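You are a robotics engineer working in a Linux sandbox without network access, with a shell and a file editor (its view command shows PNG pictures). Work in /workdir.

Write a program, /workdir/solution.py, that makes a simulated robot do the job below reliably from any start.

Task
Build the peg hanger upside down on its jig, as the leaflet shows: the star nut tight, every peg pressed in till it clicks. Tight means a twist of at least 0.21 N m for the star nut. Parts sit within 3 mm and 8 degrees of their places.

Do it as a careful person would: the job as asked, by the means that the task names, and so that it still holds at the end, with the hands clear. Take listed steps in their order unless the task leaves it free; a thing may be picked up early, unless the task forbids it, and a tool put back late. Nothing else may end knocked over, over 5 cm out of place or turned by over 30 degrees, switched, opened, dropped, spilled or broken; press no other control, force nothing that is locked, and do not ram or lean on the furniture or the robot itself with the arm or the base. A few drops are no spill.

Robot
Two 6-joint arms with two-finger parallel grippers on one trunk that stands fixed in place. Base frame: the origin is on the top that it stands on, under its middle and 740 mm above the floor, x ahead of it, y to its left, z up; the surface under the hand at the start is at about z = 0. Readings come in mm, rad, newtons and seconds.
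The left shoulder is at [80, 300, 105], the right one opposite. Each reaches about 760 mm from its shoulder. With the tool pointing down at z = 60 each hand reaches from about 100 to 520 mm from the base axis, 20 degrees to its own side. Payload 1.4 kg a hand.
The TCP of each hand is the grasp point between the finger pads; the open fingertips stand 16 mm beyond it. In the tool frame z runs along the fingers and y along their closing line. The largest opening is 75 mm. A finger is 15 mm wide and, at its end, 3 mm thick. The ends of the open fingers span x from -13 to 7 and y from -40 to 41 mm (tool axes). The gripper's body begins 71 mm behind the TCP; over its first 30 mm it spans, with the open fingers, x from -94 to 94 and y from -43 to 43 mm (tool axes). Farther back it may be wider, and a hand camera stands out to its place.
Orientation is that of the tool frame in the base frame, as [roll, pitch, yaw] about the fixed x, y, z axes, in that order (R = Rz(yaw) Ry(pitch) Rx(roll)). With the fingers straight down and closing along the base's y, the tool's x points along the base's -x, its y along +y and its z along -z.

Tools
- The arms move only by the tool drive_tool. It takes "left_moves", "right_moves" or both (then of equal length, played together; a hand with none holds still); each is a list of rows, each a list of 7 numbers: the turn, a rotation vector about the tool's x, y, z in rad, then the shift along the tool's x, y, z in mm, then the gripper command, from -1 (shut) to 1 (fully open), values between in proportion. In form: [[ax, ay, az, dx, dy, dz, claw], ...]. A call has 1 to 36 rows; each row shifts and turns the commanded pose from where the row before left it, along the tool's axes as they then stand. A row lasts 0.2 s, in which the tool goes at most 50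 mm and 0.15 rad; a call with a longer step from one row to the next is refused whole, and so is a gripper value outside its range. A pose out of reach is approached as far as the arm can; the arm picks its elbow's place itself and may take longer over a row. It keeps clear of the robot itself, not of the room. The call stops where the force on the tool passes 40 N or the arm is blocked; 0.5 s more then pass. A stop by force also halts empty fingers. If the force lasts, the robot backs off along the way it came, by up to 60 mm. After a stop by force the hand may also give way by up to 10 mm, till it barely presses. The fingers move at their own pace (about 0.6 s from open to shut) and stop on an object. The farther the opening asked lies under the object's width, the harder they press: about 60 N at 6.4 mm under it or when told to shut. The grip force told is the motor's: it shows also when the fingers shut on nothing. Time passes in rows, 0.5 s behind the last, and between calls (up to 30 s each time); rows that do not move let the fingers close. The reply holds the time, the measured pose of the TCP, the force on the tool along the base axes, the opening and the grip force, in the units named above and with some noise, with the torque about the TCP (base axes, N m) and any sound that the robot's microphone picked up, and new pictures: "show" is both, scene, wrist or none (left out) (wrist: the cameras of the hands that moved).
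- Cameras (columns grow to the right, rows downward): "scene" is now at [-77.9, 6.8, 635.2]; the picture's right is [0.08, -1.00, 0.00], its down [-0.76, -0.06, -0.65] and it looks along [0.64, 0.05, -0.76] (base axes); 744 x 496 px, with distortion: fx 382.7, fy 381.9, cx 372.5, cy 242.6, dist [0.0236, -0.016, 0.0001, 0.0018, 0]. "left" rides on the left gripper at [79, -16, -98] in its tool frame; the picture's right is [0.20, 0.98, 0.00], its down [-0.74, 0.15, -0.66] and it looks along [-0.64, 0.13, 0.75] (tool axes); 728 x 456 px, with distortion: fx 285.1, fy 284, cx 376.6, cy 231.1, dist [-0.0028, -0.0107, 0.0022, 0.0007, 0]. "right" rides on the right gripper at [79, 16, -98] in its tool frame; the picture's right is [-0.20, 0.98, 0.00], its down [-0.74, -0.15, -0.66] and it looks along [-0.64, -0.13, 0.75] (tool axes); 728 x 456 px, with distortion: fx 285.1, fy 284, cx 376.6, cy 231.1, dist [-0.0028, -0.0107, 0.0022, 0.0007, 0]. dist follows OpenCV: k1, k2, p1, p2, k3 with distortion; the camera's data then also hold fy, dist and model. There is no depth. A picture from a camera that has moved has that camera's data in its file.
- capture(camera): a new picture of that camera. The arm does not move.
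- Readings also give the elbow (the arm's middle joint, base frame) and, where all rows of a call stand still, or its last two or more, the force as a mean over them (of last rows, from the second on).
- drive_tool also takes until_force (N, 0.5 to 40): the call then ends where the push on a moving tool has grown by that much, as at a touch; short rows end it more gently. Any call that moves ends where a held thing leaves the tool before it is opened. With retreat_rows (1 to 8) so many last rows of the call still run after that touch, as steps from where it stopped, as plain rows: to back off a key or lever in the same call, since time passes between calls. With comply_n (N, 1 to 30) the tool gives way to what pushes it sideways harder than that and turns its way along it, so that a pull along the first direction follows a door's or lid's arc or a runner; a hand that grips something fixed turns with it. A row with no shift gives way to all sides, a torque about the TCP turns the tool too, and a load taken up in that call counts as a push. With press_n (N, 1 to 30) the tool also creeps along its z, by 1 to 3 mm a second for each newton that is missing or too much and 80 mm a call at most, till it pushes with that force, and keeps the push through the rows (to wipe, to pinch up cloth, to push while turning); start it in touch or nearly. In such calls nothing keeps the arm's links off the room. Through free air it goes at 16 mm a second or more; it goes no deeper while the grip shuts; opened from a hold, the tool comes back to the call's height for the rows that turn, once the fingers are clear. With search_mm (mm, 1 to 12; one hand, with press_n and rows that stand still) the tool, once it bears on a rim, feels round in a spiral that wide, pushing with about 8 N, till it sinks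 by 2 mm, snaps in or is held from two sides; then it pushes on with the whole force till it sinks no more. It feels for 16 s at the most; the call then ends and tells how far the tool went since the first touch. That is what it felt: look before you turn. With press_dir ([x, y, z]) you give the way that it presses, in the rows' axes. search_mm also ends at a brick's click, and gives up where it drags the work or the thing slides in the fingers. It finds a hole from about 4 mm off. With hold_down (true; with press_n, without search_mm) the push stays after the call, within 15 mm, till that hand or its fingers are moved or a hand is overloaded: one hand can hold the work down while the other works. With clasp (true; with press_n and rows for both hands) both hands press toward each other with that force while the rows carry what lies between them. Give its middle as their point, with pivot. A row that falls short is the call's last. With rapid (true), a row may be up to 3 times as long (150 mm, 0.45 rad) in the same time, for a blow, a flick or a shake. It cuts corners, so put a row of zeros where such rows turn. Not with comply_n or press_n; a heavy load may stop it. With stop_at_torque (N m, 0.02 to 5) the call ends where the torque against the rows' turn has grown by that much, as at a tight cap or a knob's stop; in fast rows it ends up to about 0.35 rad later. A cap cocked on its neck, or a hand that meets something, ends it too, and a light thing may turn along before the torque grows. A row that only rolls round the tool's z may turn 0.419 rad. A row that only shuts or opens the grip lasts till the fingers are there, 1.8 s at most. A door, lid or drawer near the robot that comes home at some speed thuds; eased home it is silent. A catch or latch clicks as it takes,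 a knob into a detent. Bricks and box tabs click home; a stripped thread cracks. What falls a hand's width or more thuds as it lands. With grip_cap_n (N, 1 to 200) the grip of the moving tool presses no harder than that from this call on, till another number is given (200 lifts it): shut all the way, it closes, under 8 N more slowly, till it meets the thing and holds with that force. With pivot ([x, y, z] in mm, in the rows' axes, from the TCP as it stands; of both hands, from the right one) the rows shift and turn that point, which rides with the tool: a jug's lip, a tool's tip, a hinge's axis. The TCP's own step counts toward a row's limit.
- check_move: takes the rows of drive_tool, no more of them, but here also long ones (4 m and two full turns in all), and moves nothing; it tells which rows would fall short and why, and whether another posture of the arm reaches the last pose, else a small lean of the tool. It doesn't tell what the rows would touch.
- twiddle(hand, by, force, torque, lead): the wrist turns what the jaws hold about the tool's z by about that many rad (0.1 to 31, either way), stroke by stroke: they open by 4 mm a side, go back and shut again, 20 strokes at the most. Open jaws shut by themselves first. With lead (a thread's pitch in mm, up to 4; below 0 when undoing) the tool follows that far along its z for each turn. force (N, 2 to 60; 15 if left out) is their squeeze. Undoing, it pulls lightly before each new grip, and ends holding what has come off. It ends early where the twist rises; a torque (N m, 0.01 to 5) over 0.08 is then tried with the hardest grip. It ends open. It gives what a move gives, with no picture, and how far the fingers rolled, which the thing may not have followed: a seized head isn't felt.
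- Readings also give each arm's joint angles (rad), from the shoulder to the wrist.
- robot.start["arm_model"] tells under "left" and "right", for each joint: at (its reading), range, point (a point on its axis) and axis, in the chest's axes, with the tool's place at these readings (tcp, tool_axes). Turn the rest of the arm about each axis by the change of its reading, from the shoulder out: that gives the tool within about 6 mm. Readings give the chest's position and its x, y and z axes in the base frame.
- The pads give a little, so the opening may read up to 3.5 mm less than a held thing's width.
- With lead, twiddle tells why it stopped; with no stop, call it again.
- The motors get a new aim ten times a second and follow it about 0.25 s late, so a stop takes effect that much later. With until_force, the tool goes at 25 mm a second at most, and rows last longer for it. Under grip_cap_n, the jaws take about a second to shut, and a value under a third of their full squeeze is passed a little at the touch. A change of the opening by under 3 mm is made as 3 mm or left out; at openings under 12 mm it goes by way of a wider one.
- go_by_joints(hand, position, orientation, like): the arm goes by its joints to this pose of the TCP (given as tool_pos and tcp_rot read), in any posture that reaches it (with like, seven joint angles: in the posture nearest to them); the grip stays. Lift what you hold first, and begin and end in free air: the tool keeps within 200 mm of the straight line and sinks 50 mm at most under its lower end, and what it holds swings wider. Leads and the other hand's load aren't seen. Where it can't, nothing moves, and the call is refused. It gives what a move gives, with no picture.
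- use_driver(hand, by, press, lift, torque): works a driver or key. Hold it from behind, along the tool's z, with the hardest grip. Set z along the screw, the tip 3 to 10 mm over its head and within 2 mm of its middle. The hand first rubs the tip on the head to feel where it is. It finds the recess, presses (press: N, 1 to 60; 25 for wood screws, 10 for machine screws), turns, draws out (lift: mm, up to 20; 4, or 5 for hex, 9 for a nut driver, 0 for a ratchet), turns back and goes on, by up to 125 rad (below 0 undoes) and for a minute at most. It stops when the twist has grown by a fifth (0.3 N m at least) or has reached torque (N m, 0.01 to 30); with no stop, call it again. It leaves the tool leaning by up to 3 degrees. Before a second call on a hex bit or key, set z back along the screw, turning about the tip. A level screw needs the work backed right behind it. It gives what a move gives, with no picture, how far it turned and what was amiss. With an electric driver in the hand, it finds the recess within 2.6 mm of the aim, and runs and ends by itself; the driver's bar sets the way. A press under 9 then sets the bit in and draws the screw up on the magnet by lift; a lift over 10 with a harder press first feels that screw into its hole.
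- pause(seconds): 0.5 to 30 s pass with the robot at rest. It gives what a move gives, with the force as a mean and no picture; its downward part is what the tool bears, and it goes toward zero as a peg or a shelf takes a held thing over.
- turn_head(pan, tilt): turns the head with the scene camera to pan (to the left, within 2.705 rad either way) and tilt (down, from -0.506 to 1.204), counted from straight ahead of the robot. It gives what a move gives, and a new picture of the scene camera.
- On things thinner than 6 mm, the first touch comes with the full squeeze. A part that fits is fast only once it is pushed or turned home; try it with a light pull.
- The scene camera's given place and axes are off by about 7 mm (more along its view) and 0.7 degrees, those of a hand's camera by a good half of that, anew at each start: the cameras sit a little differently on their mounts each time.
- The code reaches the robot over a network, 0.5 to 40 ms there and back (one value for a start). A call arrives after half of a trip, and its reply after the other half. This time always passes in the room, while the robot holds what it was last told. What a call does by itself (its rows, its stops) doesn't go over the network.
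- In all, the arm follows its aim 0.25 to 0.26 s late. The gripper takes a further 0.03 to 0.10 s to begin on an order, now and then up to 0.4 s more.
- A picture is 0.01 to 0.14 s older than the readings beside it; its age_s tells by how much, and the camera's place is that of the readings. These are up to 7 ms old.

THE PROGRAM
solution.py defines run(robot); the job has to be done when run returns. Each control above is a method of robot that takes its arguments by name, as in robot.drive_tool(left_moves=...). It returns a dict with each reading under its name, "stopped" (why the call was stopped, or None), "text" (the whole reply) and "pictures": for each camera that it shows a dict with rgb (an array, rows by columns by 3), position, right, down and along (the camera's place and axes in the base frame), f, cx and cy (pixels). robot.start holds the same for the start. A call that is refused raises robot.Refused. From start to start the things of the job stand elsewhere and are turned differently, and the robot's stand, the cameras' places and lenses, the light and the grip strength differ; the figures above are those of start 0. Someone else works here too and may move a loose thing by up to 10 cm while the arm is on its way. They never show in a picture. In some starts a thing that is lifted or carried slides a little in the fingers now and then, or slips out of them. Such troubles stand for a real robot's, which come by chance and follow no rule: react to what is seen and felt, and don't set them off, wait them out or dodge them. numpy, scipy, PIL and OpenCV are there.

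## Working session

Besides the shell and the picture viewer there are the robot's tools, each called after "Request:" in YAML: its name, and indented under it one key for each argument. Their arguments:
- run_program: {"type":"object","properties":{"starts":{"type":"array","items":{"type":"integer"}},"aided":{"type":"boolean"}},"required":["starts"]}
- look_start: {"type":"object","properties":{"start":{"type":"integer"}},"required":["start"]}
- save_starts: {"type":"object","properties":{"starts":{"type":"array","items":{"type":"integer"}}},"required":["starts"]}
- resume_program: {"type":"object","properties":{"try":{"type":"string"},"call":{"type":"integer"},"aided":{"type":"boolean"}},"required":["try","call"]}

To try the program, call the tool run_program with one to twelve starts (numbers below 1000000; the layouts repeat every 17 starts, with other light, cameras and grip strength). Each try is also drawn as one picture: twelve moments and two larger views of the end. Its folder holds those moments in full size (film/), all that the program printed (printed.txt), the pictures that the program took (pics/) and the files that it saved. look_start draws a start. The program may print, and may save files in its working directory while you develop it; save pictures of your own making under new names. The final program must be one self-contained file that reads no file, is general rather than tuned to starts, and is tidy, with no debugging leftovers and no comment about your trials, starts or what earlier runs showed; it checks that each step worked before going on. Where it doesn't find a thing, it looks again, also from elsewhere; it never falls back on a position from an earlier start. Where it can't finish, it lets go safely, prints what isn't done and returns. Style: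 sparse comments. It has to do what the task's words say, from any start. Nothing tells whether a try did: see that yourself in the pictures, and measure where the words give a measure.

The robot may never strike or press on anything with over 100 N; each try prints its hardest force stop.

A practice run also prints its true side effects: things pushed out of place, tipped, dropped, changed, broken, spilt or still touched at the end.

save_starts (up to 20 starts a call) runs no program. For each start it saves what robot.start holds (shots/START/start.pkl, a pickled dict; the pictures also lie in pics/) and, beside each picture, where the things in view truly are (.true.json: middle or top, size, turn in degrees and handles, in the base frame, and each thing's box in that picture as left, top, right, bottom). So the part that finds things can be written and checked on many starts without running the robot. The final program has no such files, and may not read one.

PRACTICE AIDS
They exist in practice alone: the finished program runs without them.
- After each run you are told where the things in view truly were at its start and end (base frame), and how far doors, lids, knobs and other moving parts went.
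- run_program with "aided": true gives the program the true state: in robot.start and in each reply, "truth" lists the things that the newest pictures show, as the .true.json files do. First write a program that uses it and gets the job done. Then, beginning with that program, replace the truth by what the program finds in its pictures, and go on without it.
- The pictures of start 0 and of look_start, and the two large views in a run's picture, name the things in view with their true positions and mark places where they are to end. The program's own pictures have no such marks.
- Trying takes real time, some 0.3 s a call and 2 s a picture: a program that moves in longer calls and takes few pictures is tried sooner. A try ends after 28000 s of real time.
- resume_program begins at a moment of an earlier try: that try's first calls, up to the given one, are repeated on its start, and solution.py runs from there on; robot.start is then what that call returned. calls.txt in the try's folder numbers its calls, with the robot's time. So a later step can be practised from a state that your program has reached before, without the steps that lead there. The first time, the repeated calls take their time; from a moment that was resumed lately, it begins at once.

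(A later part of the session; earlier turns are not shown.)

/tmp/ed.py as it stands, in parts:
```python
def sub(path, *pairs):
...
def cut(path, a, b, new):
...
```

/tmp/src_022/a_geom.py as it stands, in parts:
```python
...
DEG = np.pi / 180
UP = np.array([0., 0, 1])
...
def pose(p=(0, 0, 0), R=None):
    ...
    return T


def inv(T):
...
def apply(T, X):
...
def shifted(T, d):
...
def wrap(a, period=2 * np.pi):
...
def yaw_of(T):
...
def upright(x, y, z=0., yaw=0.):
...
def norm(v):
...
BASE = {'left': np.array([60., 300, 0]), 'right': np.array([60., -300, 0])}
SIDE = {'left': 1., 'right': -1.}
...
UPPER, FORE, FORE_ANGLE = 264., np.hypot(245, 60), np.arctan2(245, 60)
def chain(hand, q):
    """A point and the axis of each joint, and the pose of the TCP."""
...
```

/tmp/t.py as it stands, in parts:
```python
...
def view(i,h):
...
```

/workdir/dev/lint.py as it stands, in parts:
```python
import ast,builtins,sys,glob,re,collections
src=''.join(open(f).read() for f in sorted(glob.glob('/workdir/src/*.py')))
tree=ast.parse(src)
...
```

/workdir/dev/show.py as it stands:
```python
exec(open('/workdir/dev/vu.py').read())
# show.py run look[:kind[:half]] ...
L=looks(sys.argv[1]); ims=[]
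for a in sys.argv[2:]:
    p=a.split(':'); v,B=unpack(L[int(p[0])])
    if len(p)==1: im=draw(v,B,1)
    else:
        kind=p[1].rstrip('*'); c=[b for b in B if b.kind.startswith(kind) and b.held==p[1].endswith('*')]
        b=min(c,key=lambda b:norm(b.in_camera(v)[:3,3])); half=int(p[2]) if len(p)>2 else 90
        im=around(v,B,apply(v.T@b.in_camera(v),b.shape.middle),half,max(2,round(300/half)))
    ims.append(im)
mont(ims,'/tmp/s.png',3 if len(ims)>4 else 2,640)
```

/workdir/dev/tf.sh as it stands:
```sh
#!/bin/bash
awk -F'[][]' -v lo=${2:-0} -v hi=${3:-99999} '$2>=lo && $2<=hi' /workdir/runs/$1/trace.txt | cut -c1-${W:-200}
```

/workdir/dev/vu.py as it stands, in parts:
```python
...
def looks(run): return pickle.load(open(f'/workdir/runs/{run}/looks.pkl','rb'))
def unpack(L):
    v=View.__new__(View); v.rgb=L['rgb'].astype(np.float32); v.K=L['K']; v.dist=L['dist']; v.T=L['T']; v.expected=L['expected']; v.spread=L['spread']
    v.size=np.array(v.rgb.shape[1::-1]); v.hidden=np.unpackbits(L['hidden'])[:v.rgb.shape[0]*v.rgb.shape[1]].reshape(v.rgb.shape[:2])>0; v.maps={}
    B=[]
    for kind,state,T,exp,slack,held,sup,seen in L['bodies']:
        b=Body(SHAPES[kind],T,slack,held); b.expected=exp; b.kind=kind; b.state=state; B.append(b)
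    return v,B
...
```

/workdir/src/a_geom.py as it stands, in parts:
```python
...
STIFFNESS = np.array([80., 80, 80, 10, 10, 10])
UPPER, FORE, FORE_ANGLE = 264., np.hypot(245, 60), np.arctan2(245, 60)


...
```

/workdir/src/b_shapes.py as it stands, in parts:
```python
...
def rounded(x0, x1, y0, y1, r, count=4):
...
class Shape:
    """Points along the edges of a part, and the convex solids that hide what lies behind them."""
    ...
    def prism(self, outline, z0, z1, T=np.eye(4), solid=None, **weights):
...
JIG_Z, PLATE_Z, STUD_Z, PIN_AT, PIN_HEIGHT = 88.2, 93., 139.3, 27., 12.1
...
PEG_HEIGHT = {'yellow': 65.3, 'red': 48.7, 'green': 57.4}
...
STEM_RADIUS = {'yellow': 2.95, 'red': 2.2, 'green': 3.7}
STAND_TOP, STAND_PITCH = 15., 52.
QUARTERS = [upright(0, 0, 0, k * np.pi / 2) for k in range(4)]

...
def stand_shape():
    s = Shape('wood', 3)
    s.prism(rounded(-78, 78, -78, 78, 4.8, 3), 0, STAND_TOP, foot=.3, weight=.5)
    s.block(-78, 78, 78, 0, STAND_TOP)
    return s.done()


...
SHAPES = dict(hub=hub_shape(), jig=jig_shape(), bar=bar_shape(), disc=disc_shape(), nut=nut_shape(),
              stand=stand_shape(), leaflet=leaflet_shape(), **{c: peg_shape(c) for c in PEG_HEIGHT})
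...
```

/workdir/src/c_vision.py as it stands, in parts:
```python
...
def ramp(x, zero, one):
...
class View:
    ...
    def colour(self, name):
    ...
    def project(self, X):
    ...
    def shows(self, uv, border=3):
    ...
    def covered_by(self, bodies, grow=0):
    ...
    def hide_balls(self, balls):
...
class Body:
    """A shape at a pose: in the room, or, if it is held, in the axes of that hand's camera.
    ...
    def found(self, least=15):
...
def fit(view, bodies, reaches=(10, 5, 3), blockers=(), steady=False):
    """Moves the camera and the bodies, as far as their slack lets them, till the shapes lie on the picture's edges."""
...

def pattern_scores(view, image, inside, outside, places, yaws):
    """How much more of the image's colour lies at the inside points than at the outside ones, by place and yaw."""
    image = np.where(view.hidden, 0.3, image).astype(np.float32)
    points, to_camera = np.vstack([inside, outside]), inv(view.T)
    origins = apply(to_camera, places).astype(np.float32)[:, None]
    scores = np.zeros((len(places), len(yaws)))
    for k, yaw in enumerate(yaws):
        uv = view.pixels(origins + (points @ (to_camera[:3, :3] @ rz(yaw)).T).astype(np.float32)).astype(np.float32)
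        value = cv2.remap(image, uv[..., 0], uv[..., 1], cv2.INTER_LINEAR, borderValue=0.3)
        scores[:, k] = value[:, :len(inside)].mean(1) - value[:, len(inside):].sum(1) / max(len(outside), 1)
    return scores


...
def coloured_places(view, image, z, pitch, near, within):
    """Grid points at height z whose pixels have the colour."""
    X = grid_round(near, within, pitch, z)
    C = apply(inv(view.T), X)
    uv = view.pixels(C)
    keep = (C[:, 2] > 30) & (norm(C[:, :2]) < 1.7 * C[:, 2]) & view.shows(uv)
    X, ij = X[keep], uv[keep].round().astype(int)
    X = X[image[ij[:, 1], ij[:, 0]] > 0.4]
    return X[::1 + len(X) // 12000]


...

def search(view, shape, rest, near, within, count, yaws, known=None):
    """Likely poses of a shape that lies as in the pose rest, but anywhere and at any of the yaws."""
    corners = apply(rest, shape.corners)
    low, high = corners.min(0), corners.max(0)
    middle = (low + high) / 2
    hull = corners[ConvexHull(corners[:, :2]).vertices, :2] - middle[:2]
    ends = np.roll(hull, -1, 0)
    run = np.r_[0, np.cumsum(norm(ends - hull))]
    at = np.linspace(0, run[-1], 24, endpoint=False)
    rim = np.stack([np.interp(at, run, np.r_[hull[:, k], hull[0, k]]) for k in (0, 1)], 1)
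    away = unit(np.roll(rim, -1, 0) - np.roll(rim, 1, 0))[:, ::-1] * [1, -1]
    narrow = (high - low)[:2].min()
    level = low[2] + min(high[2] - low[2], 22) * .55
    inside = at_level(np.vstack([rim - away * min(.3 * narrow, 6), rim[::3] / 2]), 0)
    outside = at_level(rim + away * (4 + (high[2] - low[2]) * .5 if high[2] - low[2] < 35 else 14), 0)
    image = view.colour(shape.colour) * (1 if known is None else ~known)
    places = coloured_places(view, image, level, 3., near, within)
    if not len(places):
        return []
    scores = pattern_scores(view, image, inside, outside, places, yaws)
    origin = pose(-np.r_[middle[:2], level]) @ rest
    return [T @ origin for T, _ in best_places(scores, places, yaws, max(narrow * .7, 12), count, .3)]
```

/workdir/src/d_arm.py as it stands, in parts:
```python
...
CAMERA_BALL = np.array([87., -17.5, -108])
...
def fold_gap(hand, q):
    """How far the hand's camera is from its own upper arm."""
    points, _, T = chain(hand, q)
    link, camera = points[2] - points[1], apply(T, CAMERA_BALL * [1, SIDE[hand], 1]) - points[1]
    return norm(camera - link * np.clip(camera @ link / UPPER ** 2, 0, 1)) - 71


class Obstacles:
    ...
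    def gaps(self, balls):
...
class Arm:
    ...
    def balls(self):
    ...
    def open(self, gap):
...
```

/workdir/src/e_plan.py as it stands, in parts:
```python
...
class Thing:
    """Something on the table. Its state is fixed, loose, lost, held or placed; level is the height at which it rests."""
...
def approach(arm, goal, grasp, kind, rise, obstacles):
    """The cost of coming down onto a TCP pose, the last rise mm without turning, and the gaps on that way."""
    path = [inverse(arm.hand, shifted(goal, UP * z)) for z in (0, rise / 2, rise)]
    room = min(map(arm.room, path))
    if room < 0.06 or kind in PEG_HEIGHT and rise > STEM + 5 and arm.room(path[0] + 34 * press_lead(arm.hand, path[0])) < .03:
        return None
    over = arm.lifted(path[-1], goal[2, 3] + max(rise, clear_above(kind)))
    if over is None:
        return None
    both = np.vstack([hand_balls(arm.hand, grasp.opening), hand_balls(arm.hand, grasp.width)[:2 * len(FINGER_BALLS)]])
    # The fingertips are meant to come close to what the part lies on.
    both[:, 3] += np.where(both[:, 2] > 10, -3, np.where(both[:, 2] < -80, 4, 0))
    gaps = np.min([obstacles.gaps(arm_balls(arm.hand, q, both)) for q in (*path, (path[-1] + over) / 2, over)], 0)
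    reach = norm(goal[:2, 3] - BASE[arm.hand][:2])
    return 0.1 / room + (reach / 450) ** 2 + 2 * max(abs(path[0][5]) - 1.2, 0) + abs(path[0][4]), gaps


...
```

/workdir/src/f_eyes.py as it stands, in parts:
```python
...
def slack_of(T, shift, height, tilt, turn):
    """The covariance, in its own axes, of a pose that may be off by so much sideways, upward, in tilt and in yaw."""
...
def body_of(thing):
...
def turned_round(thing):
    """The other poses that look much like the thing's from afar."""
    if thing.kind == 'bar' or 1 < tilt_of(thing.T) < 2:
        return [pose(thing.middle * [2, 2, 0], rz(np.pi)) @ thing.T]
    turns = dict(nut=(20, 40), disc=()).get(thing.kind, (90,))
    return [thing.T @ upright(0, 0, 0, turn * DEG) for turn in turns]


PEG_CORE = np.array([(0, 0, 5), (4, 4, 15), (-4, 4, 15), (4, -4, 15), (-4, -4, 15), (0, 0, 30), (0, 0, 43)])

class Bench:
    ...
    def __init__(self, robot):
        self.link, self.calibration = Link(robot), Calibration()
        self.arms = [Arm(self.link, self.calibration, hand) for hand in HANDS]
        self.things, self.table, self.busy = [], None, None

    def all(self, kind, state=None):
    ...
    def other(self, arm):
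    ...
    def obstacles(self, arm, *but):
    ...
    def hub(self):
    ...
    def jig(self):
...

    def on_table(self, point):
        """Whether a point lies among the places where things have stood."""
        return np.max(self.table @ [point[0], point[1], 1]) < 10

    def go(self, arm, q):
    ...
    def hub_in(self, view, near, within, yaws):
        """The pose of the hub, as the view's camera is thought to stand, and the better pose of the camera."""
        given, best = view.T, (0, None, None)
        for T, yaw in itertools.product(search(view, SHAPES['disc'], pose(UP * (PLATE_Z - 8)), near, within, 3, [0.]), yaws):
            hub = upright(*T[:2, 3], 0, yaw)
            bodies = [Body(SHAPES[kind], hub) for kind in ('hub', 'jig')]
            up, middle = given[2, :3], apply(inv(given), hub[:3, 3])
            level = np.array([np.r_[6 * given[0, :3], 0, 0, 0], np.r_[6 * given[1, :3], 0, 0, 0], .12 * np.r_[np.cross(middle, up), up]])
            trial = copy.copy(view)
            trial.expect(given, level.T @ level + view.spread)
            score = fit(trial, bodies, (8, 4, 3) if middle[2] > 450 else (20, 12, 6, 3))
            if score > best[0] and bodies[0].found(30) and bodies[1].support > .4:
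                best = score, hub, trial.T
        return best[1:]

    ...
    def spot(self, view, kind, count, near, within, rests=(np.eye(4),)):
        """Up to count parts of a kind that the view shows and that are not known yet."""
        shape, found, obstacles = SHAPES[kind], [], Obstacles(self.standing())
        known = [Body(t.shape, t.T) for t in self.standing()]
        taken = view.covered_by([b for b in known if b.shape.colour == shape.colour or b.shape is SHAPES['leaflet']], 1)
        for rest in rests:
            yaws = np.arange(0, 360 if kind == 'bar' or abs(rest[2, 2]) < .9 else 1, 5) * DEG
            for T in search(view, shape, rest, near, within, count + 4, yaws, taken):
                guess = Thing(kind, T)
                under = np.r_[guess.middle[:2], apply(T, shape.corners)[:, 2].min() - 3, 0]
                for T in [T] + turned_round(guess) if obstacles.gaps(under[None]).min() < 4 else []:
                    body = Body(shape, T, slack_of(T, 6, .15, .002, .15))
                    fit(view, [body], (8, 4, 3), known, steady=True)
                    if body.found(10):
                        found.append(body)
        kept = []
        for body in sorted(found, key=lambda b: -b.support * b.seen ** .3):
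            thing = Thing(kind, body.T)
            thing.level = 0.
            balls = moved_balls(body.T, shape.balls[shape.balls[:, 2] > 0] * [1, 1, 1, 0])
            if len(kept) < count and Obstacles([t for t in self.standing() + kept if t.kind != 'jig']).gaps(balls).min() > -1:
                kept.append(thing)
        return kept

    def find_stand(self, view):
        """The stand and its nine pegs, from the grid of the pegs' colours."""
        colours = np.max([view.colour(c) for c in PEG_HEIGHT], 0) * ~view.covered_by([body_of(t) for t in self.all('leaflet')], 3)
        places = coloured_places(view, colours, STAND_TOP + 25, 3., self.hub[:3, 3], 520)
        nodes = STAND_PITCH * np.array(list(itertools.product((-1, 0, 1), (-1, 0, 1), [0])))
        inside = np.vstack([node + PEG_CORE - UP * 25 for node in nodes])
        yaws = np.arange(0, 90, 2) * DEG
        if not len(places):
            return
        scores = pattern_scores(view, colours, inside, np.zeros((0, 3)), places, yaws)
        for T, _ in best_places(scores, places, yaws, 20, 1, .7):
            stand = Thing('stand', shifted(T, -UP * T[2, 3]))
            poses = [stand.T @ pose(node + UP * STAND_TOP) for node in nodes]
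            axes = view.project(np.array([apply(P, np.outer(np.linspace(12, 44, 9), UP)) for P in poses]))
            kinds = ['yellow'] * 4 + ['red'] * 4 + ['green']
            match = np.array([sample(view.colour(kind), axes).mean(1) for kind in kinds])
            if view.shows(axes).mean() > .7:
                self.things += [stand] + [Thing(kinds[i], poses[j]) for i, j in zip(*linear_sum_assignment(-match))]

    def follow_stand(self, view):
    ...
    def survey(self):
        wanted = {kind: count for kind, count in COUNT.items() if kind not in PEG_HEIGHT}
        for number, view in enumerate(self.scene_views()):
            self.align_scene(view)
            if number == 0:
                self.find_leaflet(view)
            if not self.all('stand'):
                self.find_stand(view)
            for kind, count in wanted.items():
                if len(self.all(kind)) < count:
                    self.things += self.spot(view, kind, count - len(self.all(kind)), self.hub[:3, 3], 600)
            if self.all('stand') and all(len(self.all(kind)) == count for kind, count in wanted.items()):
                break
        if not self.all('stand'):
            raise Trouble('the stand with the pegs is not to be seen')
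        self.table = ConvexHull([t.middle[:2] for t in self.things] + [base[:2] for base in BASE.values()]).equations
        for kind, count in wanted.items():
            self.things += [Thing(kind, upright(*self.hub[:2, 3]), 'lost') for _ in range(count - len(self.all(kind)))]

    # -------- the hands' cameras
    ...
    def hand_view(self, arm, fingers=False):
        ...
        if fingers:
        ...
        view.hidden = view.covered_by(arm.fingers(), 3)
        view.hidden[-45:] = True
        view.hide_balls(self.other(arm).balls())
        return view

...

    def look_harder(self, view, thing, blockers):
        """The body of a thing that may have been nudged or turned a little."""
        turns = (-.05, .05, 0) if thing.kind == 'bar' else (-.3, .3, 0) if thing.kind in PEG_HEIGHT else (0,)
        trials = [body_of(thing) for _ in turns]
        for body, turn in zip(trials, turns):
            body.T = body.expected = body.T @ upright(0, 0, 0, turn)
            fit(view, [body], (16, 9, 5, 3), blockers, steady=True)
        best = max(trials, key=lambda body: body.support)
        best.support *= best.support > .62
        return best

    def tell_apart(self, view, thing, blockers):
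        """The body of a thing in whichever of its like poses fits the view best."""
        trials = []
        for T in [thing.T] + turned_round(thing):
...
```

```bash
cd /workdir; W=190 dev/tf.sh 023_start23 231 307 | grep -v "look#\|hold moved" | cut -c1-150 | sed -n 8,62p
```

```text
[247]       track miss [ 0.6 -0.1 -0.6  0.3 -0.2  0.1] lead [-0.6  0.2  1.1] F [ 0.9 -1.4  0.4]
[248]       track miss [-0.7 -0.0 -1.4 -0.2  0.1 -0.0] lead [-0.9  0.2  1.5] F [ 2.6 -2.0  0.6]
[249]       track miss [ 0.5 -0.0 -0.3 -0.2  0.1  0.1] lead [-0.5  0.1  2.3] F [ 2.2 -2.4  2.2]
[251]       track miss [-0.2 -0.4  0.7 -0.2 -0.0 -0.1] lead [-0.8  0.1  2.4] F [ 2.0 -1.1  1.2]
[252]       track miss [-0.5  0.4 -0.1 -0.1  0.1  0.2] lead [-0.6  0.4  1.9] F [-6.5  4.3 -5.2]
[253]       track miss [-0.7  0.2  0.1  0.0 -0.1  0.1] lead [-0.2  0.1  1.9] F [-0.3  1.4 -0.9]
[254]       track miss [ 0.1  0.0  0.7 -0.1 -0.1  0.1] lead [ 0.4 -0.1  1.8] F [-1.6  1.1 -1.4]
[254]    settle True miss [ 0.1 -0.0  0.7] lag [ 1.1 -1.9 -1.8 -0.2 -3.8 -6.9]
[255]       track miss [ 0.8 -0.4  2.6 -0.1 -0.2 -0.3] lead [ 0.4 -0.2  1.8] F [ 0.7 -0.4  0.9]
[256]       track miss [ 0.8 -0.5  2.4 -0.0 -0.1 -0.3] lead [ 0.2 -0.1  1.8] F [ 1.0 -1.5  0.9]
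[257]       track miss [ 0.8 -0.7  1.2  0.1  0.0 -0.3] lead [ 0.2 -0.2  1.8] F [ 1.4 -0.5  1.6]
[257]    . dab off [0.76, -0.64, -4.34] F [ 1.4 -0.5  1.6]
[258]       track miss [ 0.2 -0.2  1.7  0.1  0.0 -0.3] lead [ 0.1 -0.0  1.8] F [ 3.9 -2.2  3.7]
[259]       track miss [ 0.8  0.0 -0.1  0.2 -0.1 -0.1] lead [ 0.1 -0.0  1.7] F [ 6.4 -6.8  3.9]
[260]       track miss [ 0.3 -0.1  3.5 -0.1 -0.2 -0.1] lead [-0.0 -0.1  1.6] F [ 3.2 -3.6  5.7]
[261]       track miss [-0.2 -0.1  8.4 -0.7 -0.9 -0.1] lead [-0.0 -0.1  1.6] F [ 2.5 -1.9  5.4]
[261]    feel_in left 17.2
[261] TROUBLE the lock disc does not go down on its seat
[266]       track miss [0.2 0.3 0.0 0.1 0.1 0.2] lead [-0.0  0.7  0.9] F [ 2.4 -1.8  1.7]
[267]       track miss [0.2 0.1 0.4 0.1 0.1 0.2] lead [-0.1  0.5  0.9] F [ 2.4 -1.7  1.1]
[268]       track miss [ 0.3  0.9 -0.7 -0.0  0.1  0.1] lead [-0.1  0.4  0.5] F [ 5.7 -5.7  4.0]
[270]       track miss [-0.1 -0.2 -1.2  0.0 -0.1 -0.2] lead [-0.3 -0.2  0.8] F [ 1.9 -1.0  1.3]
[271]       track miss [-0.4 -0.3 -1.2  0.0 -0.1 -0.3] lead [-0.2 -0.0  1.7] F [ 0.1  0.0 -1.4]
[272]       track miss [ 0.7  0.5 -0.5 -0.1 -0.2  0.1] lead [0.2 0.2 2.6] F [-1.5  0.8 -2.2]
[273]       track miss [-1.7 -0.3  0.8  0.0  0.1 -0.2] lead [-0.4 -0.2  3.0] F [-7.1  6.0 -5.7]
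[274]       track miss [-0.3  0.9  1.6  0.0 -0.1  0.1] lead [1.0 0.0 2.3] F [ 0.3 -0.4  0.3]
[274]    settle False miss [-0.3  0.9  1.6] lag [ 1.7 -0.1 -2.2 -4.9 -2.3  0.7]
[275]       track miss [ 0.3  0.4  2.2 -0.1 -0.2  0.1] lead [ 1.2 -0.5  2.2] F [ 1.7 -0.7  4.2]
[276]       track miss [ 0.3  0.5  3.3 -0.1 -0.2  0.1] lead [ 1.1 -0.6  2.1] F [ 0.8 -1.2  0.8]
[277]       track miss [0.5 0.4 0.5 0.1 0.1 0.0] lead [ 1.1 -0.6  2.1] F [ 1.4 -1.6 -0.2]
[277]    . dab off [0.43, 0.48, -4.96] F [ 1.4 -1.6 -0.2]
[278]       track miss [0.3 0.3 0.9 0.1 0.1 0.0] lead [ 1.1 -0.7  2.0] F [ 6.0 -6.5  3.4]
[279]       track miss [ 0.4 -0.1 -0.7  0.2  0.2  0.0] lead [ 1.0 -0.7  1.9] F [ 4.8 -5.0  3.5]
[280]       track miss [ 0.3 -0.1  3.1 -0.2 -0.2  0.0] lead [ 1.0 -0.7  1.8] F [ 1.7 -1.9  3.0]
[281]       track miss [ 0.0  0.0  7.8 -0.6 -0.6  0.1] lead [ 1.0 -0.6  1.8] F [ 1.4 -1.8  4.8]
[281]    feel_in left 16.7
[281] TROUBLE the lock disc does not go down on its seat
[286]       track miss [-0.1  0.3 -0.8  0.3  0.3  0.1] lead [-0.6  0.2  1.6] F [ 2.2 -1.3  1.9]
[287]       track miss [ 0.3  0.6 -0.7 -0.0 -0.0  0.2] lead [-0.5 -0.0  2.0] F [ 7.5 -6.5  4.6]
[288]       track miss [ 0.0 -0.9  0.5 -0.1 -0.2  0.1] lead [-0.7 -0.4  2.3] F [ 1.9 -1.6  1.8]
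[290]       track miss [-0.7  0.4 -0.3  0.0  0.0 -0.1] lead [-0.6  0.1  2.0] F [ 2.4 -1.4  0.8]
[291]       track miss [-0.4  0.6 -0.4  0.1  0.1 -0.1] lead [-0.1 -0.2  2.1] F [ 0.3  0.4 -1.6]
[292]       track miss [-0.4  0.6 -0.3  0.0  0.0 -0.1] lead [ 0.2 -0.7  2.4] F [ 0.5  0.8 -0.7]
[293]       track miss [ 0.9  0.6  1.6 -0.0 -0.2  0.1] lead [ 0.5 -1.2  2.5] F [-1.8  0.9 -2.3]
[294]       track miss [ 0.8 -0.0  1.5 -0.2 -0.3 -0.1] lead [-0.2 -1.6  1.2] F [ 1.3 -0.3  1.1]
[294]    settle False miss [ 0.9 -0.1  1.5] lag [-4.2 -1.4  3.0 -3.9 -2.0  0.7]
[295]       track miss [ 0.4 -0.0  0.2 -0.1 -0.0 -0.0] lead [-0.6 -1.6  1.1] F [ 1.4 -2.2  1.2]
[296]       track miss [-0.2 -0.3 -1.2  0.0  0.0 -0.0] lead [-0.6 -1.5  1.1] F [ 2.2 -0.5  1.5]
[297]       track miss [ 0.4 -0.6 -1.1 -0.1 -0.0 -0.1] lead [-0.6 -1.5  1.1] F [ 2.1 -2.1  0.4]
[297]    . dab off [0.43, -0.67, -6.59] F [ 2.1 -2.1  0.4]
[298]       track miss [ 0.3  0.1 -0.5  0.0  0.0 -0.1] lead [-0.7 -1.3  1.0] F [0.3 0.0 1.8]
[299]       track miss [-0.7 -0.4 -1.7  0.1  0.1 -0.1] lead [-0.6 -1.3  1.0] F [ 2.7 -1.8  1.7]
[300]       track miss [-0.8  0.3 -2.1  0.1  0.1 -0.1] lead [-0.5 -1.2  0.9] F [ 1.7 -1.4  0.8]
[301]       track miss [-0.2 -0.5 -1.5  0.0  0.0 -0.1] lead [-0.3 -1.2  0.9] F [ 1.8 -1.2  0.2]
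[302]       track miss [-0.2 -0.5 -0.9  0.0  0.0 -0.1] lead [-0.3 -1.1  0.8] F [ 1.4 -1.0 -0.1]
```

```bash
cd /workdir; python - <<'E'
import re,glob
for f in sorted(glob.glob('runs/02[23]_start*/trace.txt')):
    seq=[];on=False;out=[]
    for l in open(f):
        if 'rim off' in l: seq=[];on=True
        elif 'dab off' in l and on:
            v=eval(re.search(r'dab off (\[.*?\])',l)[1]); seq.append(v[2])
        elif 'PRESS' in l and on: out.append(('' if 'True' in l else 'X')+','.join(f'{z:.1f}' for z in seq)); on=False
        elif 'feel_in' in l: on=False
    print(f[5:17],' | '.join(out))
E
python dev/show.py 023_start21 $(grep -E "^\[(8[5-7][0-9])\] look#" runs/023_start21/trace.txt | head -2 | sed 's/.*look#\([0-9]*\).*/\1:stand:150/')
```

```text
022_start1/t 0.2,-2.1 | -0.1,-0.9 | 0.9,-1.1 | -1.6 | -1.8 | -1.5 | -0.4 | 1.4,1.1,0.8,0.9,-0.7,-1.1 | -0.9
022_start3/t -0.1,-2.5 | -0.3,-0.8,-0.7,-2.2 | -0.2,-0.3,-0.1,-0.3,-2.2 | -0.1,-0.4,-0.2,-0.2,-1.8 | -2.7 | -0.4,-0.0,-0.6,-0.2,-2.2 | -0.5,-0.4,-0.5,-0.6,-2.0 | -2.4
023_start15/ 
023_start16/ 
023_start20/ -2.1 | -2.6 | -1.7 | -2.3 | -0.3,-0.1,-0.6,-0.5,-2.7 | -2.2 | 0.4,-0.9 | -1.8 | -0.9,-1.3,-1.8
023_start21/ -1.0 | -1.9 | -2.6 | -1.3 | -1.6 | -1.1 | X0.2 | -2.1 | -0.6,-1.3,-2.3 | -0.3,-1.9
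023_start23/ -1.2 | -2.4 | -2.1 | -1.9 | -1.1 | -1.2 | -1.8 | -2.6 | -1.1
023_start28/ -1.9 | -1.7 | -0.5 | -0.9 | -1.4 | -2.6 | -1.7
```

View /tmp/s.png

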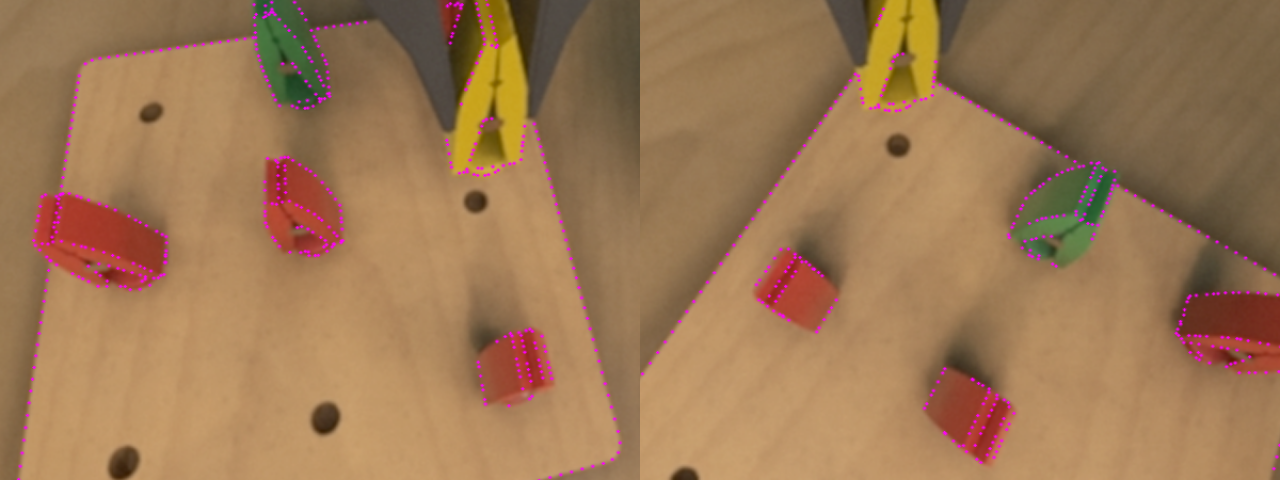

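```bash
cd /workdir; cat > /tmp/d3.py <<'E'
exec(open('/workdir/dev/vu.py').read())
for run in ('023_start20','023_start21','023_start23','023_start28'):
    L=looks(run); tr=open(f'runs/{run}/trace.txt').read()
    a=int(re.search(r'\[(\d+)\] SPANNER',tr)[1]); b=int(re.search(r'\[(\d+)\] +ASSEMBLY screwed',tr)[1])
    print(run)
    for l in [l for l in L if a<l['n']<=b][-5::2]:
        v,B=unpack(l); hub=[x for x in B if x.kind=='hub'][0]; jig=[x for x in B if x.kind=='jig'][0]; o=[]
        for y in (-5,-3.6,-2,0,2):
            T=upright(*hub.T[:2,3],0,yaw_of(jig.T)+y*DEG); x=Body(hub.shape,T,slack_of(T,.7,.05,.001,.02))
            fit(v,[x],(5,3),[k for k in B if k is not hub],steady=True); o.append(f'{(yaw_of(x.T)-yaw_of(jig.T))/DEG:.1f}:{x.support:.2f}')
        bars=[x for x in B if x.kind=='bar']
        print('  ',l['n'],*o,'seen',round(x.seen),'pins',[round(wrap(np.arctan2(*(inv(jig.T)@x.T)[1::-1,3]),np.pi/2)/DEG,1) for x in bars])
for run in ('023_start20','023_start21','023_start23'):
    L=looks(run); print(run)
    for l in L[-9::4]:
        v,B=unpack(l); jig=[x for x in B if x.kind=='jig'][0]; o=[]
        for p in B:
            if p.kind in PEG_HEIGHT and p.state=='placed' and p.seen>50:
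                x=Body(p.shape,p.T,slack_of(p.T,.6,.5,.02,.2)); fit(v,[x],(5,3,3),[k for k in B if k is not p],steady=True)
                o.append(f'{p.kind[0]}{p.T[:2,3].round()}{wrap(yaw_of(x.T)-yaw_of(jig.T),np.pi/2)/DEG:.1f}')
        print('  ',*o)
E
python /tmp/d3.py
```

```text
023_start20
   310 -4.2:0.60 -3.8:0.63 -2.1:0.52 -0.0:0.38 0.7:0.43 seen 110 pins [np.float64(-4.8), np.float64(-4.3), np.float64(-4.7), np.float64(-4.9)]
   325 -4.4:0.62 -4.1:0.60 -2.3:0.56 -0.1:0.60 0.4:0.56 seen 108 pins [np.float64(-5.0), np.float64(-4.0), np.float64(-5.0), np.float64(-5.1)]
   350 -4.3:0.62 -4.0:0.61 -2.0:0.58 -0.1:0.56 0.9:0.52 seen 109 pins [np.float64(-4.6), np.float64(-4.4), np.float64(-4.6), np.float64(-4.8)]
023_start21
   386 -3.4:0.71 -3.3:0.71 -3.1:0.71 0.2:0.63 1.6:0.61 seen 99 pins [np.float64(-4.1), np.float64(-4.3), np.float64(-4.1), np.float64(-3.7)]
   417 -3.2:0.69 -3.1:0.70 -3.0:0.68 -2.2:0.63 2.0:0.64 seen 100 pins [np.float64(-3.5), np.float64(-3.6), np.float64(-4.6), np.float64(-3.7)]
   447 -3.6:0.71 -3.5:0.71 -3.4:0.71 -0.1:0.64 1.0:0.62 seen 101 pins [np.float64(-4.0), np.float64(-4.2), np.float64(-4.5), np.float64(-4.0)]
023_start23
   396 -3.5:0.75 -3.4:0.75 -3.4:0.74 -0.3:0.64 1.3:0.62 seen 107 pins [np.float64(-4.8), np.float64(-4.2), np.float64(-4.4), np.float64(-3.9)]
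   426 -3.6:0.73 -3.6:0.74 -3.5:0.74 -0.3:0.63 2.0:0.62 seen 106 pins [np.float64(-4.8), np.float64(-4.5), np.float64(-4.9), np.float64(-3.8)]
   444 -3.7:0.71 -3.6:0.71 -3.5:0.71 0.1:0.64 1.2:0.61 seen 104 pins [np.float64(-4.7), np.float64(-4.3), np.float64(-4.9), np.float64(-3.8)]
023_start28
   318 -3.8:0.69 -3.7:0.69 -3.6:0.70 -0.6:0.63 1.2:0.58 seen 101 pins [np.float64(-4.6), np.float64(-4.5), np.float64(-4.8), np.float64(-4.6)]
   349 -3.8:0.70 -3.7:0.70 -3.6:0.72 -0.4:0.65 1.9:0.57 seen 103 pins [np.float64(-4.8), np.float64(-4.2), np.float64(-4.8), np.float64(-4.3)]
   372 -3.6:0.75 -3.5:0.75 -3.4:0.75 -3.0:0.67 2.2:0.57 seen 103 pins [np.float64(-4.3), np.float64(-4.2), np.float64(-4.7), np.float64(-4.5)]
023_start20
  
  
  
023_start21
  
  
  
023_start23
  
  
  
```

```bash
cd /workdir; sed -i 's/b.kind=kind; b.state=state;/b.kind=kind; b.state=state; b.seen=seen; b.support=sup;/' dev/vu.py; python /tmp/d3.py | tail -12;  W=260 dev/tf.sh 023_start20 438 620 | grep -E "PICK|PRESS"
```

```text
023_start20
   r[ 437. -346.]0.6
   y[ 260. -184.]0.8 y[ 391. -307.]3.0 r[ 215. -144.]0.5 r[ 436. -347.]3.2
   y[ 260. -184.]0.9 y[ 391. -307.]2.9 r[ 215. -144.]0.5 r[ 436. -347.]2.8
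023_start21
   y[381. -26.]0.3
   y[260. 105.]-2.2 y[381. -25.]0.9 r[423. -69.]2.5 r[219. 149.]-0.9
   y[260. 105.]-1.7 y[383. -26.]1.4 r[424. -69.]2.7 r[218. 148.]-0.6
023_start23
   y[262. 111.]5.6 r[218. 151.]2.7
   y[395. -10.]3.6
   y[394. -11.]3.0 y[262. 111.]0.3 r[218. 152.]0.8 r[439. -51.]4.0
[438] PICK right yellow[379, -565, 15]101 lean 15 w 13.7 at [ 0.0  2.5 31.7] heading -90 real 687
[482]    PRESS True height 0.6
[484] PICK right yellow[357, -463, 15]102 lean 15 w 13.7 at [ 0.0  2.5 31.7] heading -90 real 762
[528]    PRESS True height 0.1
[530] PICK right yellow[306, -476, 15]100 lean 15 w 13.7 at [ 0.0  2.5 31.7] heading -90 real 837
[572]    PRESS True height -0.2
[574] PICK right yellow[266, -537, 15]101 lean 15 w 16 at [ 2.5 -0.0 31.7] heading 180 real 911
[617]    PRESS True height 0.2
[619] PICK right red[315, -528, 15]102 lean 20 w 11.75 at [ 0.0  3.0 24.8] heading -90 real 988
```

```bash
cd /workdir; rm -rf /tmp/src_023; cp -r src /tmp/src_023; cat /tmp/ed.py; cat > /tmp/e1.py <<'E'
exec(open('/tmp/ed.py').read())
S='/workdir/src/'
sub(S+'b_shapes.py',
("STAND_TOP, STAND_PITCH = 15., 52.\n", "STAND_TOP = 15.\nSTAND_HOLES = np.array(list(itertools.product((-52, 0, 52), (-52, 0, 52), [STAND_TOP])))\n"),
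("""    s = Shape('wood', 3)
    s.prism(rounded(-78, 78, -78, 78, 4.8, 3), 0, STAND_TOP, foot=.3, weight=.5)
""","""    s = Shape('wood', 3)
    s.prism(rounded(-78, 78, -78, 78, 4.8, 3), 0, STAND_TOP, foot=.3, weight=.5)
    for hole in STAND_HOLES:
        s.hole(3.3, STAND_TOP, hole[:2], weight=2)
"""))
sub(S+'c_vision.py',
("""        value = cv2.remap(image, uv[..., 0], uv[..., 1], cv2.INTER_LINEAR, borderValue=0.3)
        scores[:, k] = value[:, :len(inside)].mean(1) - value[:, len(inside):].sum(1) / max(len(outside), 1)
    return scores
""","""        value = cv2.remap(image, uv[..., 0], uv[..., 1], cv2.INTER_LINEAR, borderValue=UNSEEN)
        scores[:, k] = value[:, :len(inside)].mean(1) - ramp(value[:, len(inside):], UNSEEN, 1).sum(1) * strict / max(len(outside), 1)
    return scores
"""),
("""def pattern_scores(view, image, inside, outside, places, yaws):
    \"\"\"How much more of the image's colour lies at the inside points than at the outside ones, by place and yaw.\"\"\"
    image = np.where(view.hidden, 0.3, image).astype(np.float32)
""","""UNSEEN = 0.3


def centre_on_colour(view, body, within=14.):
    \"\"\"Shifts a body on its level to where its outline best fits a patch of its colour.\"\"\"
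    inside = view.covered_by([body])
    rim = view.covered_by([body], 4) & ~inside
    middle = apply(body.T, body.shape.middle)
    slopes = (view.project(middle + np.eye(3)[:2]) - view.project(middle)).T
    reach = int(np.abs(slopes).max() * within) + 1
    if inside.any() and rim.any() and reach < 60:
        image = np.pad(np.where(view.hidden, UNSEEN, view.colour(body.shape.colour)), reach, constant_values=UNSEEN)
        pattern = inside / inside.sum() - rim / rim.sum()
        best = cv2.minMaxLoc(cv2.matchTemplate(image.astype(np.float32), pattern.astype(np.float32), cv2.TM_CCORR))[3]
        shift = np.linalg.lstsq(slopes, np.subtract(best, reach), rcond=.05)[0]
        body.T = body.expected = shifted(body.T, np.r_[shift, 0])


def pattern_scores(view, image, inside, outside, places, yaws, strict=1.):
    \"\"\"How much more of the image's colour lies at the inside points than at the outside ones, by place and yaw.\"\"\"
    image = np.where(view.hidden, UNSEEN, image).astype(np.float32)
"""),
("""    keep = (C[:, 2] > 30) & (norm(C[:, :2]) < 1.7 * C[:, 2]) & view.shows(uv)
""","""    keep = (C[:, 2] > 30) & (norm(C[:, :2]) < 1.7 * C[:, 2]) & view.shows(uv)
    keep &= np.min([norm(X - base) for base in BASE.values()], 0) < REACH
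"""),
("def search(view, shape, rest, near, within, count, yaws, known=None):","def search(view, image, shape, rest, near, within, count, yaws):"),
("    image = view.colour(shape.colour) * (1 if known is None else ~known)\n",""),
("    scores = pattern_scores(view, image, inside, outside, places, yaws)\n    origin","    scores = pattern_scores(view, image, inside, outside, places, yaws, 2)\n    origin"),
("max(narrow * .7, 12), count, .3)]","max(narrow * .7, 12), count, .38)]"))
sub(S+'a_geom.py',("UPPER, FORE, FORE_ANGLE = 264., np.hypot(245, 60), np.arctan2(245, 60)\n","UPPER, FORE, FORE_ANGLE, REACH = 264., np.hypot(245, 60), np.arctan2(245, 60), 760.\n"))
sub(S+'d_arm.py',
("""    \"\"\"How far the hand's camera is from its own upper arm.\"\"\"
    points, _, T = chain(hand, q)
    link, camera = points[2] - points[1], apply(T, CAMERA_BALL * [1, SIDE[hand], 1]) - points[1]
    return norm(camera - link * np.clip(camera @ link / UPPER ** 2, 0, 1)) - 71
""","""    \"\"\"How far the hand's camera and the heel of its gripper are from its own upper arm.\"\"\"
    points, _, T = chain(hand, q)
    link, X = points[2] - points[1], apply(T, [CAMERA_BALL * [1, SIDE[hand], 1], (-80, 28, -80), (-80, -28, -80)]) - points[1]
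    return np.min(norm(X - np.outer(np.clip(X @ link / UPPER ** 2, 0, 1), link)) - [71, 55, 55])
"""))
sub(S+'e_plan.py',
("    return 0.1 / room + (reach / 450) ** 2 +","    return 0.1 / room + (reach / 450) ** 2 + 5 * (reach < 125) +"))
sub(S+'f_eyes.py',
("    turns = dict(nut=(20, 40), disc=()).get(thing.kind, (90,))","    turns = dict(nut=(20, 40), disc=(), stand=()).get(thing.kind, (90,))"),
("""        for T, yaw in itertools.product(search(view, SHAPES['disc'], pose(UP * (PLATE_Z - 8)), near, within, 3, [0.]), yaws):
""","""        plates = search(view, view.colour('teal'), SHAPES['disc'], pose(UP * (PLATE_Z - 8)), near, within, 3, [0.])
        for T, yaw in itertools.product(plates, yaws):
"""),
("""        taken = view.covered_by([b for b in known if b.shape.colour == shape.colour or b.shape is SHAPES['leaflet']], 1)
        for rest in rests:
            yaws = np.arange(0, 360 if kind == 'bar' or abs(rest[2, 2]) < .9 else 1, 5) * DEG
            for T in search(view, shape, rest, near, within, count + 4, yaws, taken):
                guess = Thing(kind, T)
                under = np.r_[guess.middle[:2], apply(T, shape.corners)[:, 2].min() - 3, 0]
                for T in [T] + turned_round(guess) if obstacles.gaps(under[None]).min() < 4 else []:
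                    body = Body(shape, T, slack_of(T, 6, .15, .002, .15))
                    fit(view, [body], (8, 4, 3), known, steady=True)
""","""        taken = view.covered_by([b for b in known if b.shape.colour == shape.colour and b.shape is not SHAPES['leaflet']], 1)
        image = np.maximum(view.colour(shape.colour) * ~taken, UNSEEN * view.covered_by(known))
        for rest in rests:
            yaws = np.arange(0, 360 if kind == 'bar' or abs(rest[2, 2]) < .9 else 1, 5) * DEG
            for T in search(view, image, shape, rest, near, within, count + 4, yaws):
                guess = Thing(kind, T)
                under = np.r_[guess.middle[:2], apply(T, shape.corners)[:, 2].min() - 3, 0]
                for T in [T] + turned_round(guess) if obstacles.gaps(under[None]).min() < 4 else []:
                    body = Body(shape, T, slack_of(T, 6, .15, .002, .15))
                    if kind != 'bar':
                        centre_on_colour(view, body)
                    fit(view, [body], (8, 4, 3), known, steady=True)
"""),
("""        nodes = STAND_PITCH * np.array(list(itertools.product((-1, 0, 1), (-1, 0, 1), [0])))
        inside = np.vstack([node + PEG_CORE - UP * 25 for node in nodes])
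""","""        inside = np.vstack([hole + PEG_CORE - UP * (STAND_TOP + 25) for hole in STAND_HOLES])
"""),
("[stand.T @ pose(node + UP * STAND_TOP) for node in nodes]","[stand.T @ pose(hole) for hole in STAND_HOLES]"),
("""                self.things += [stand] + [Thing(kinds[i], poses[j]) for i, j in zip(*linear_sum_assignment(-match))]
""","""                pairs = list(zip(*linear_sum_assignment(-match)))
                self.things += [stand] + [Thing(kinds[i], poses[j]) for i, j in pairs]
                self.holes = [(STEM_RADIUS[kinds[i]], STAND_HOLES[j]) for i, j in pairs]
"""),
("        self.things, self.table, self.busy = [], None, None\n","        self.things, self.holes, self.table, self.busy = [], [], None, None\n"),
("""    def on_table(self, point):
        \"\"\"Whether a point lies among the places where things have stood.\"\"\"
        return np.max(self.table @ [point[0], point[1], 1]) < 10
""","""    def on_table(self, point, margin=10.):
        \"\"\"Whether a point lies among the places where things have stood.\"\"\"
        return np.max(self.table @ [point[0], point[1], 1]) < margin
"""),
("""            self.things += [Thing(kind, upright(*self.hub[:2, 3]), 'lost') for _ in range(count - len(self.all(kind)))]
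""","""            likely = np.mean([t.middle for t in self.all(kind) or self.all('hub')], 0)
            self.things += [Thing(kind, upright(*likely[:2]), 'lost') for _ in range(count - len(self.all(kind)))]
"""),
("        view.hidden[-45:] = True\n        view.hide_balls(self.other(arm).balls())\n","        view.hidden[-45:] = True\n"))
cut(S+'f_eyes.py',"    def look_harder(",None,'''    def look_harder(self, view, thing, blockers):
        """The body of a thing that may have been nudged or turned a little."""
        turns = (-.05, .05, 0) if thing.kind == 'bar' else (-.3, .3, 0) if thing.kind in PEG_HEIGHT else (0,)
        best = refitted(view, thing, [thing.resting @ upright(0, 0, 0, turn) for turn in turns], blockers)[0]
        best.support *= best.support > .62
        return best

    def tell_apart(self, view, thing, blockers):
        """The body of a thing in whichever of its like poses fits the view best."""
        trials = refitted(view, thing, [thing.T] + turned_round(thing), blockers)
        lead = trials[0].support - trials[-1].support
        thing.checked = trials[0].found(60) and (thing.kind in ('disc', 'nut', 'stand') or lead > 0.03)
        return trials[0]
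''') if False else None
s=open(S+'f_eyes.py').read(); s=s[:s.index("    def look_harder(")]+'''    def look_harder(self, view, thing, blockers):
        """The body of a thing that may have been nudged or turned a little."""
        turns = (-.05, .05, 0) if thing.kind == 'bar' else (-.3, .3, 0) if thing.kind in PEG_HEIGHT else (0,)
        best = refitted(view, thing, [thing.resting @ upright(0, 0, 0, turn) for turn in turns], blockers)[0]
        best.support *= best.support > .62
        return best

    def tell_apart(self, view, thing, blockers):
        """The body of a thing in whichever of its like poses fits the view best."""
        trials = refitted(view, thing, [thing.T] + turned_round(thing), blockers)
        lead = trials[0].support - trials[-1].support
        thing.checked = trials[0].found(60) and (thing.kind in ('disc', 'nut', 'stand') or lead > 0.03)
        return trials[0]
'''
s=s.replace('''PEG_CORE = np.array(''','''def refitted(view, thing, poses, blockers):
    """The thing's body as fitted from each of some rough poses, the best first."""
    like, results = copy.copy(thing), []
    for like.T in poses:
        trials = [body_of(like)]
        if thing.state == 'loose' and thing.kind != 'stand':
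            trials.append(body_of(like))
            centre_on_colour(view, trials[1])
        for body in trials:
            fit(view, [body], (14, 8, 4, 3), blockers, steady=True)
        results.append(max(trials, key=lambda body: body.support))
    return sorted(results, key=lambda body: -body.support)


PEG_CORE = np.array(''',1)
open(S+'f_eyes.py','w').write(s)
E
python /tmp/e1.py; python dev/surv.py $(seq 34 50); python /tmp/d2.py | sed -n 2p
```

```text
def sub(path, *pairs):
    s = open(path).read()
    for a, b in pairs:
        assert s.count(a) == 1, (path, s.count(a), a)
        s = s.replace(a, b)
    open(path, 'w').write(s)
def cut(path, a, b, new):
    s = open(path).read(); i = s.index(a); j = s.index(b, i) if b else len(s)
    open(path, 'w').write(s[:i] + new + s[j:])
34 0 views 2 b9 b9 b8 d9 n7 b8 leaf (array([562., 127.]), -1) 4
35 1 views 1 b8 b10 b11 b10 d10 n4 leaf (array([549., -62.]), -1) 3
36 2 views 6 b5 b6 d7 n6 b10 b? leaf (array([551.,  88.]), 5) 11
37 3 views 1 b15 b14 b15 b14 d16 n18 leaf (array([ 561., -141.]), -1) 3
38 4 views 1 b4 b6 b3 b6 d8 n15 leaf (array([572., -36.]), -1) 3
39 5 views 1 b4 b3 b4 b4 d3 n2 leaf (array([559., -32.]), -7) 3
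40 6 views 6 b12 b10 b9 d11 n6 b? leaf (array([551., 102.]), 5) 11
41 7 views 1 b13 b13 b14 b15 d15 n14 leaf (array([556.,  10.]), -1) 3
42 8 views 1 b7 b5 b5 b7 d7 n7 leaf (array([554., -41.]), 10) 3
43 9 views 4 b5 b5 d5 n5 b6 b6 leaf (array([547., 145.]), -9) 8
44 10 views 1 b16 b16 b16 b15 d17 n20 leaf (array([585.,  45.]), 0) 3
45 11 views 2 b7 b8 b7 d6 n5 b10 leaf (array([573., -17.]), 1) 4
46 12 views 1 b16 b16 b19 b17 d16 n13 leaf (array([558.,  67.]), 0) 3
47 13 views 1 b9 b10 b9 b9 d9 n7 leaf (array([553., 104.]), 2) 3
48 14 views 1 b9 b9 b9 b8 d10 n10 leaf (array([583., 163.]), -1) 3
49 15 views 2 b9 b9 b9 d10 n8 b9 leaf (array([477., -95.]), -51) 4
50 16 views 6 b13 b14 b13 d12 n11 b? leaf (array([512., -92.]), -42) 11
700 166.0 accepted 480 of them bad 30.0/tmp/d2.py:43: SyntaxWarning: invalid escape sequence '\d'
  d=np.linalg.norm(G[i,:,:3]-[0,0,40],axis=1)-G[i,:,3]; k=d.argmin(); print(D[i][0],'ball',k-nf,G[i,k].round(),round(d[k]),'cam',G[i,nf+9].round(),re.search('short by ([\d.]+)',D[i][2])[1])
```

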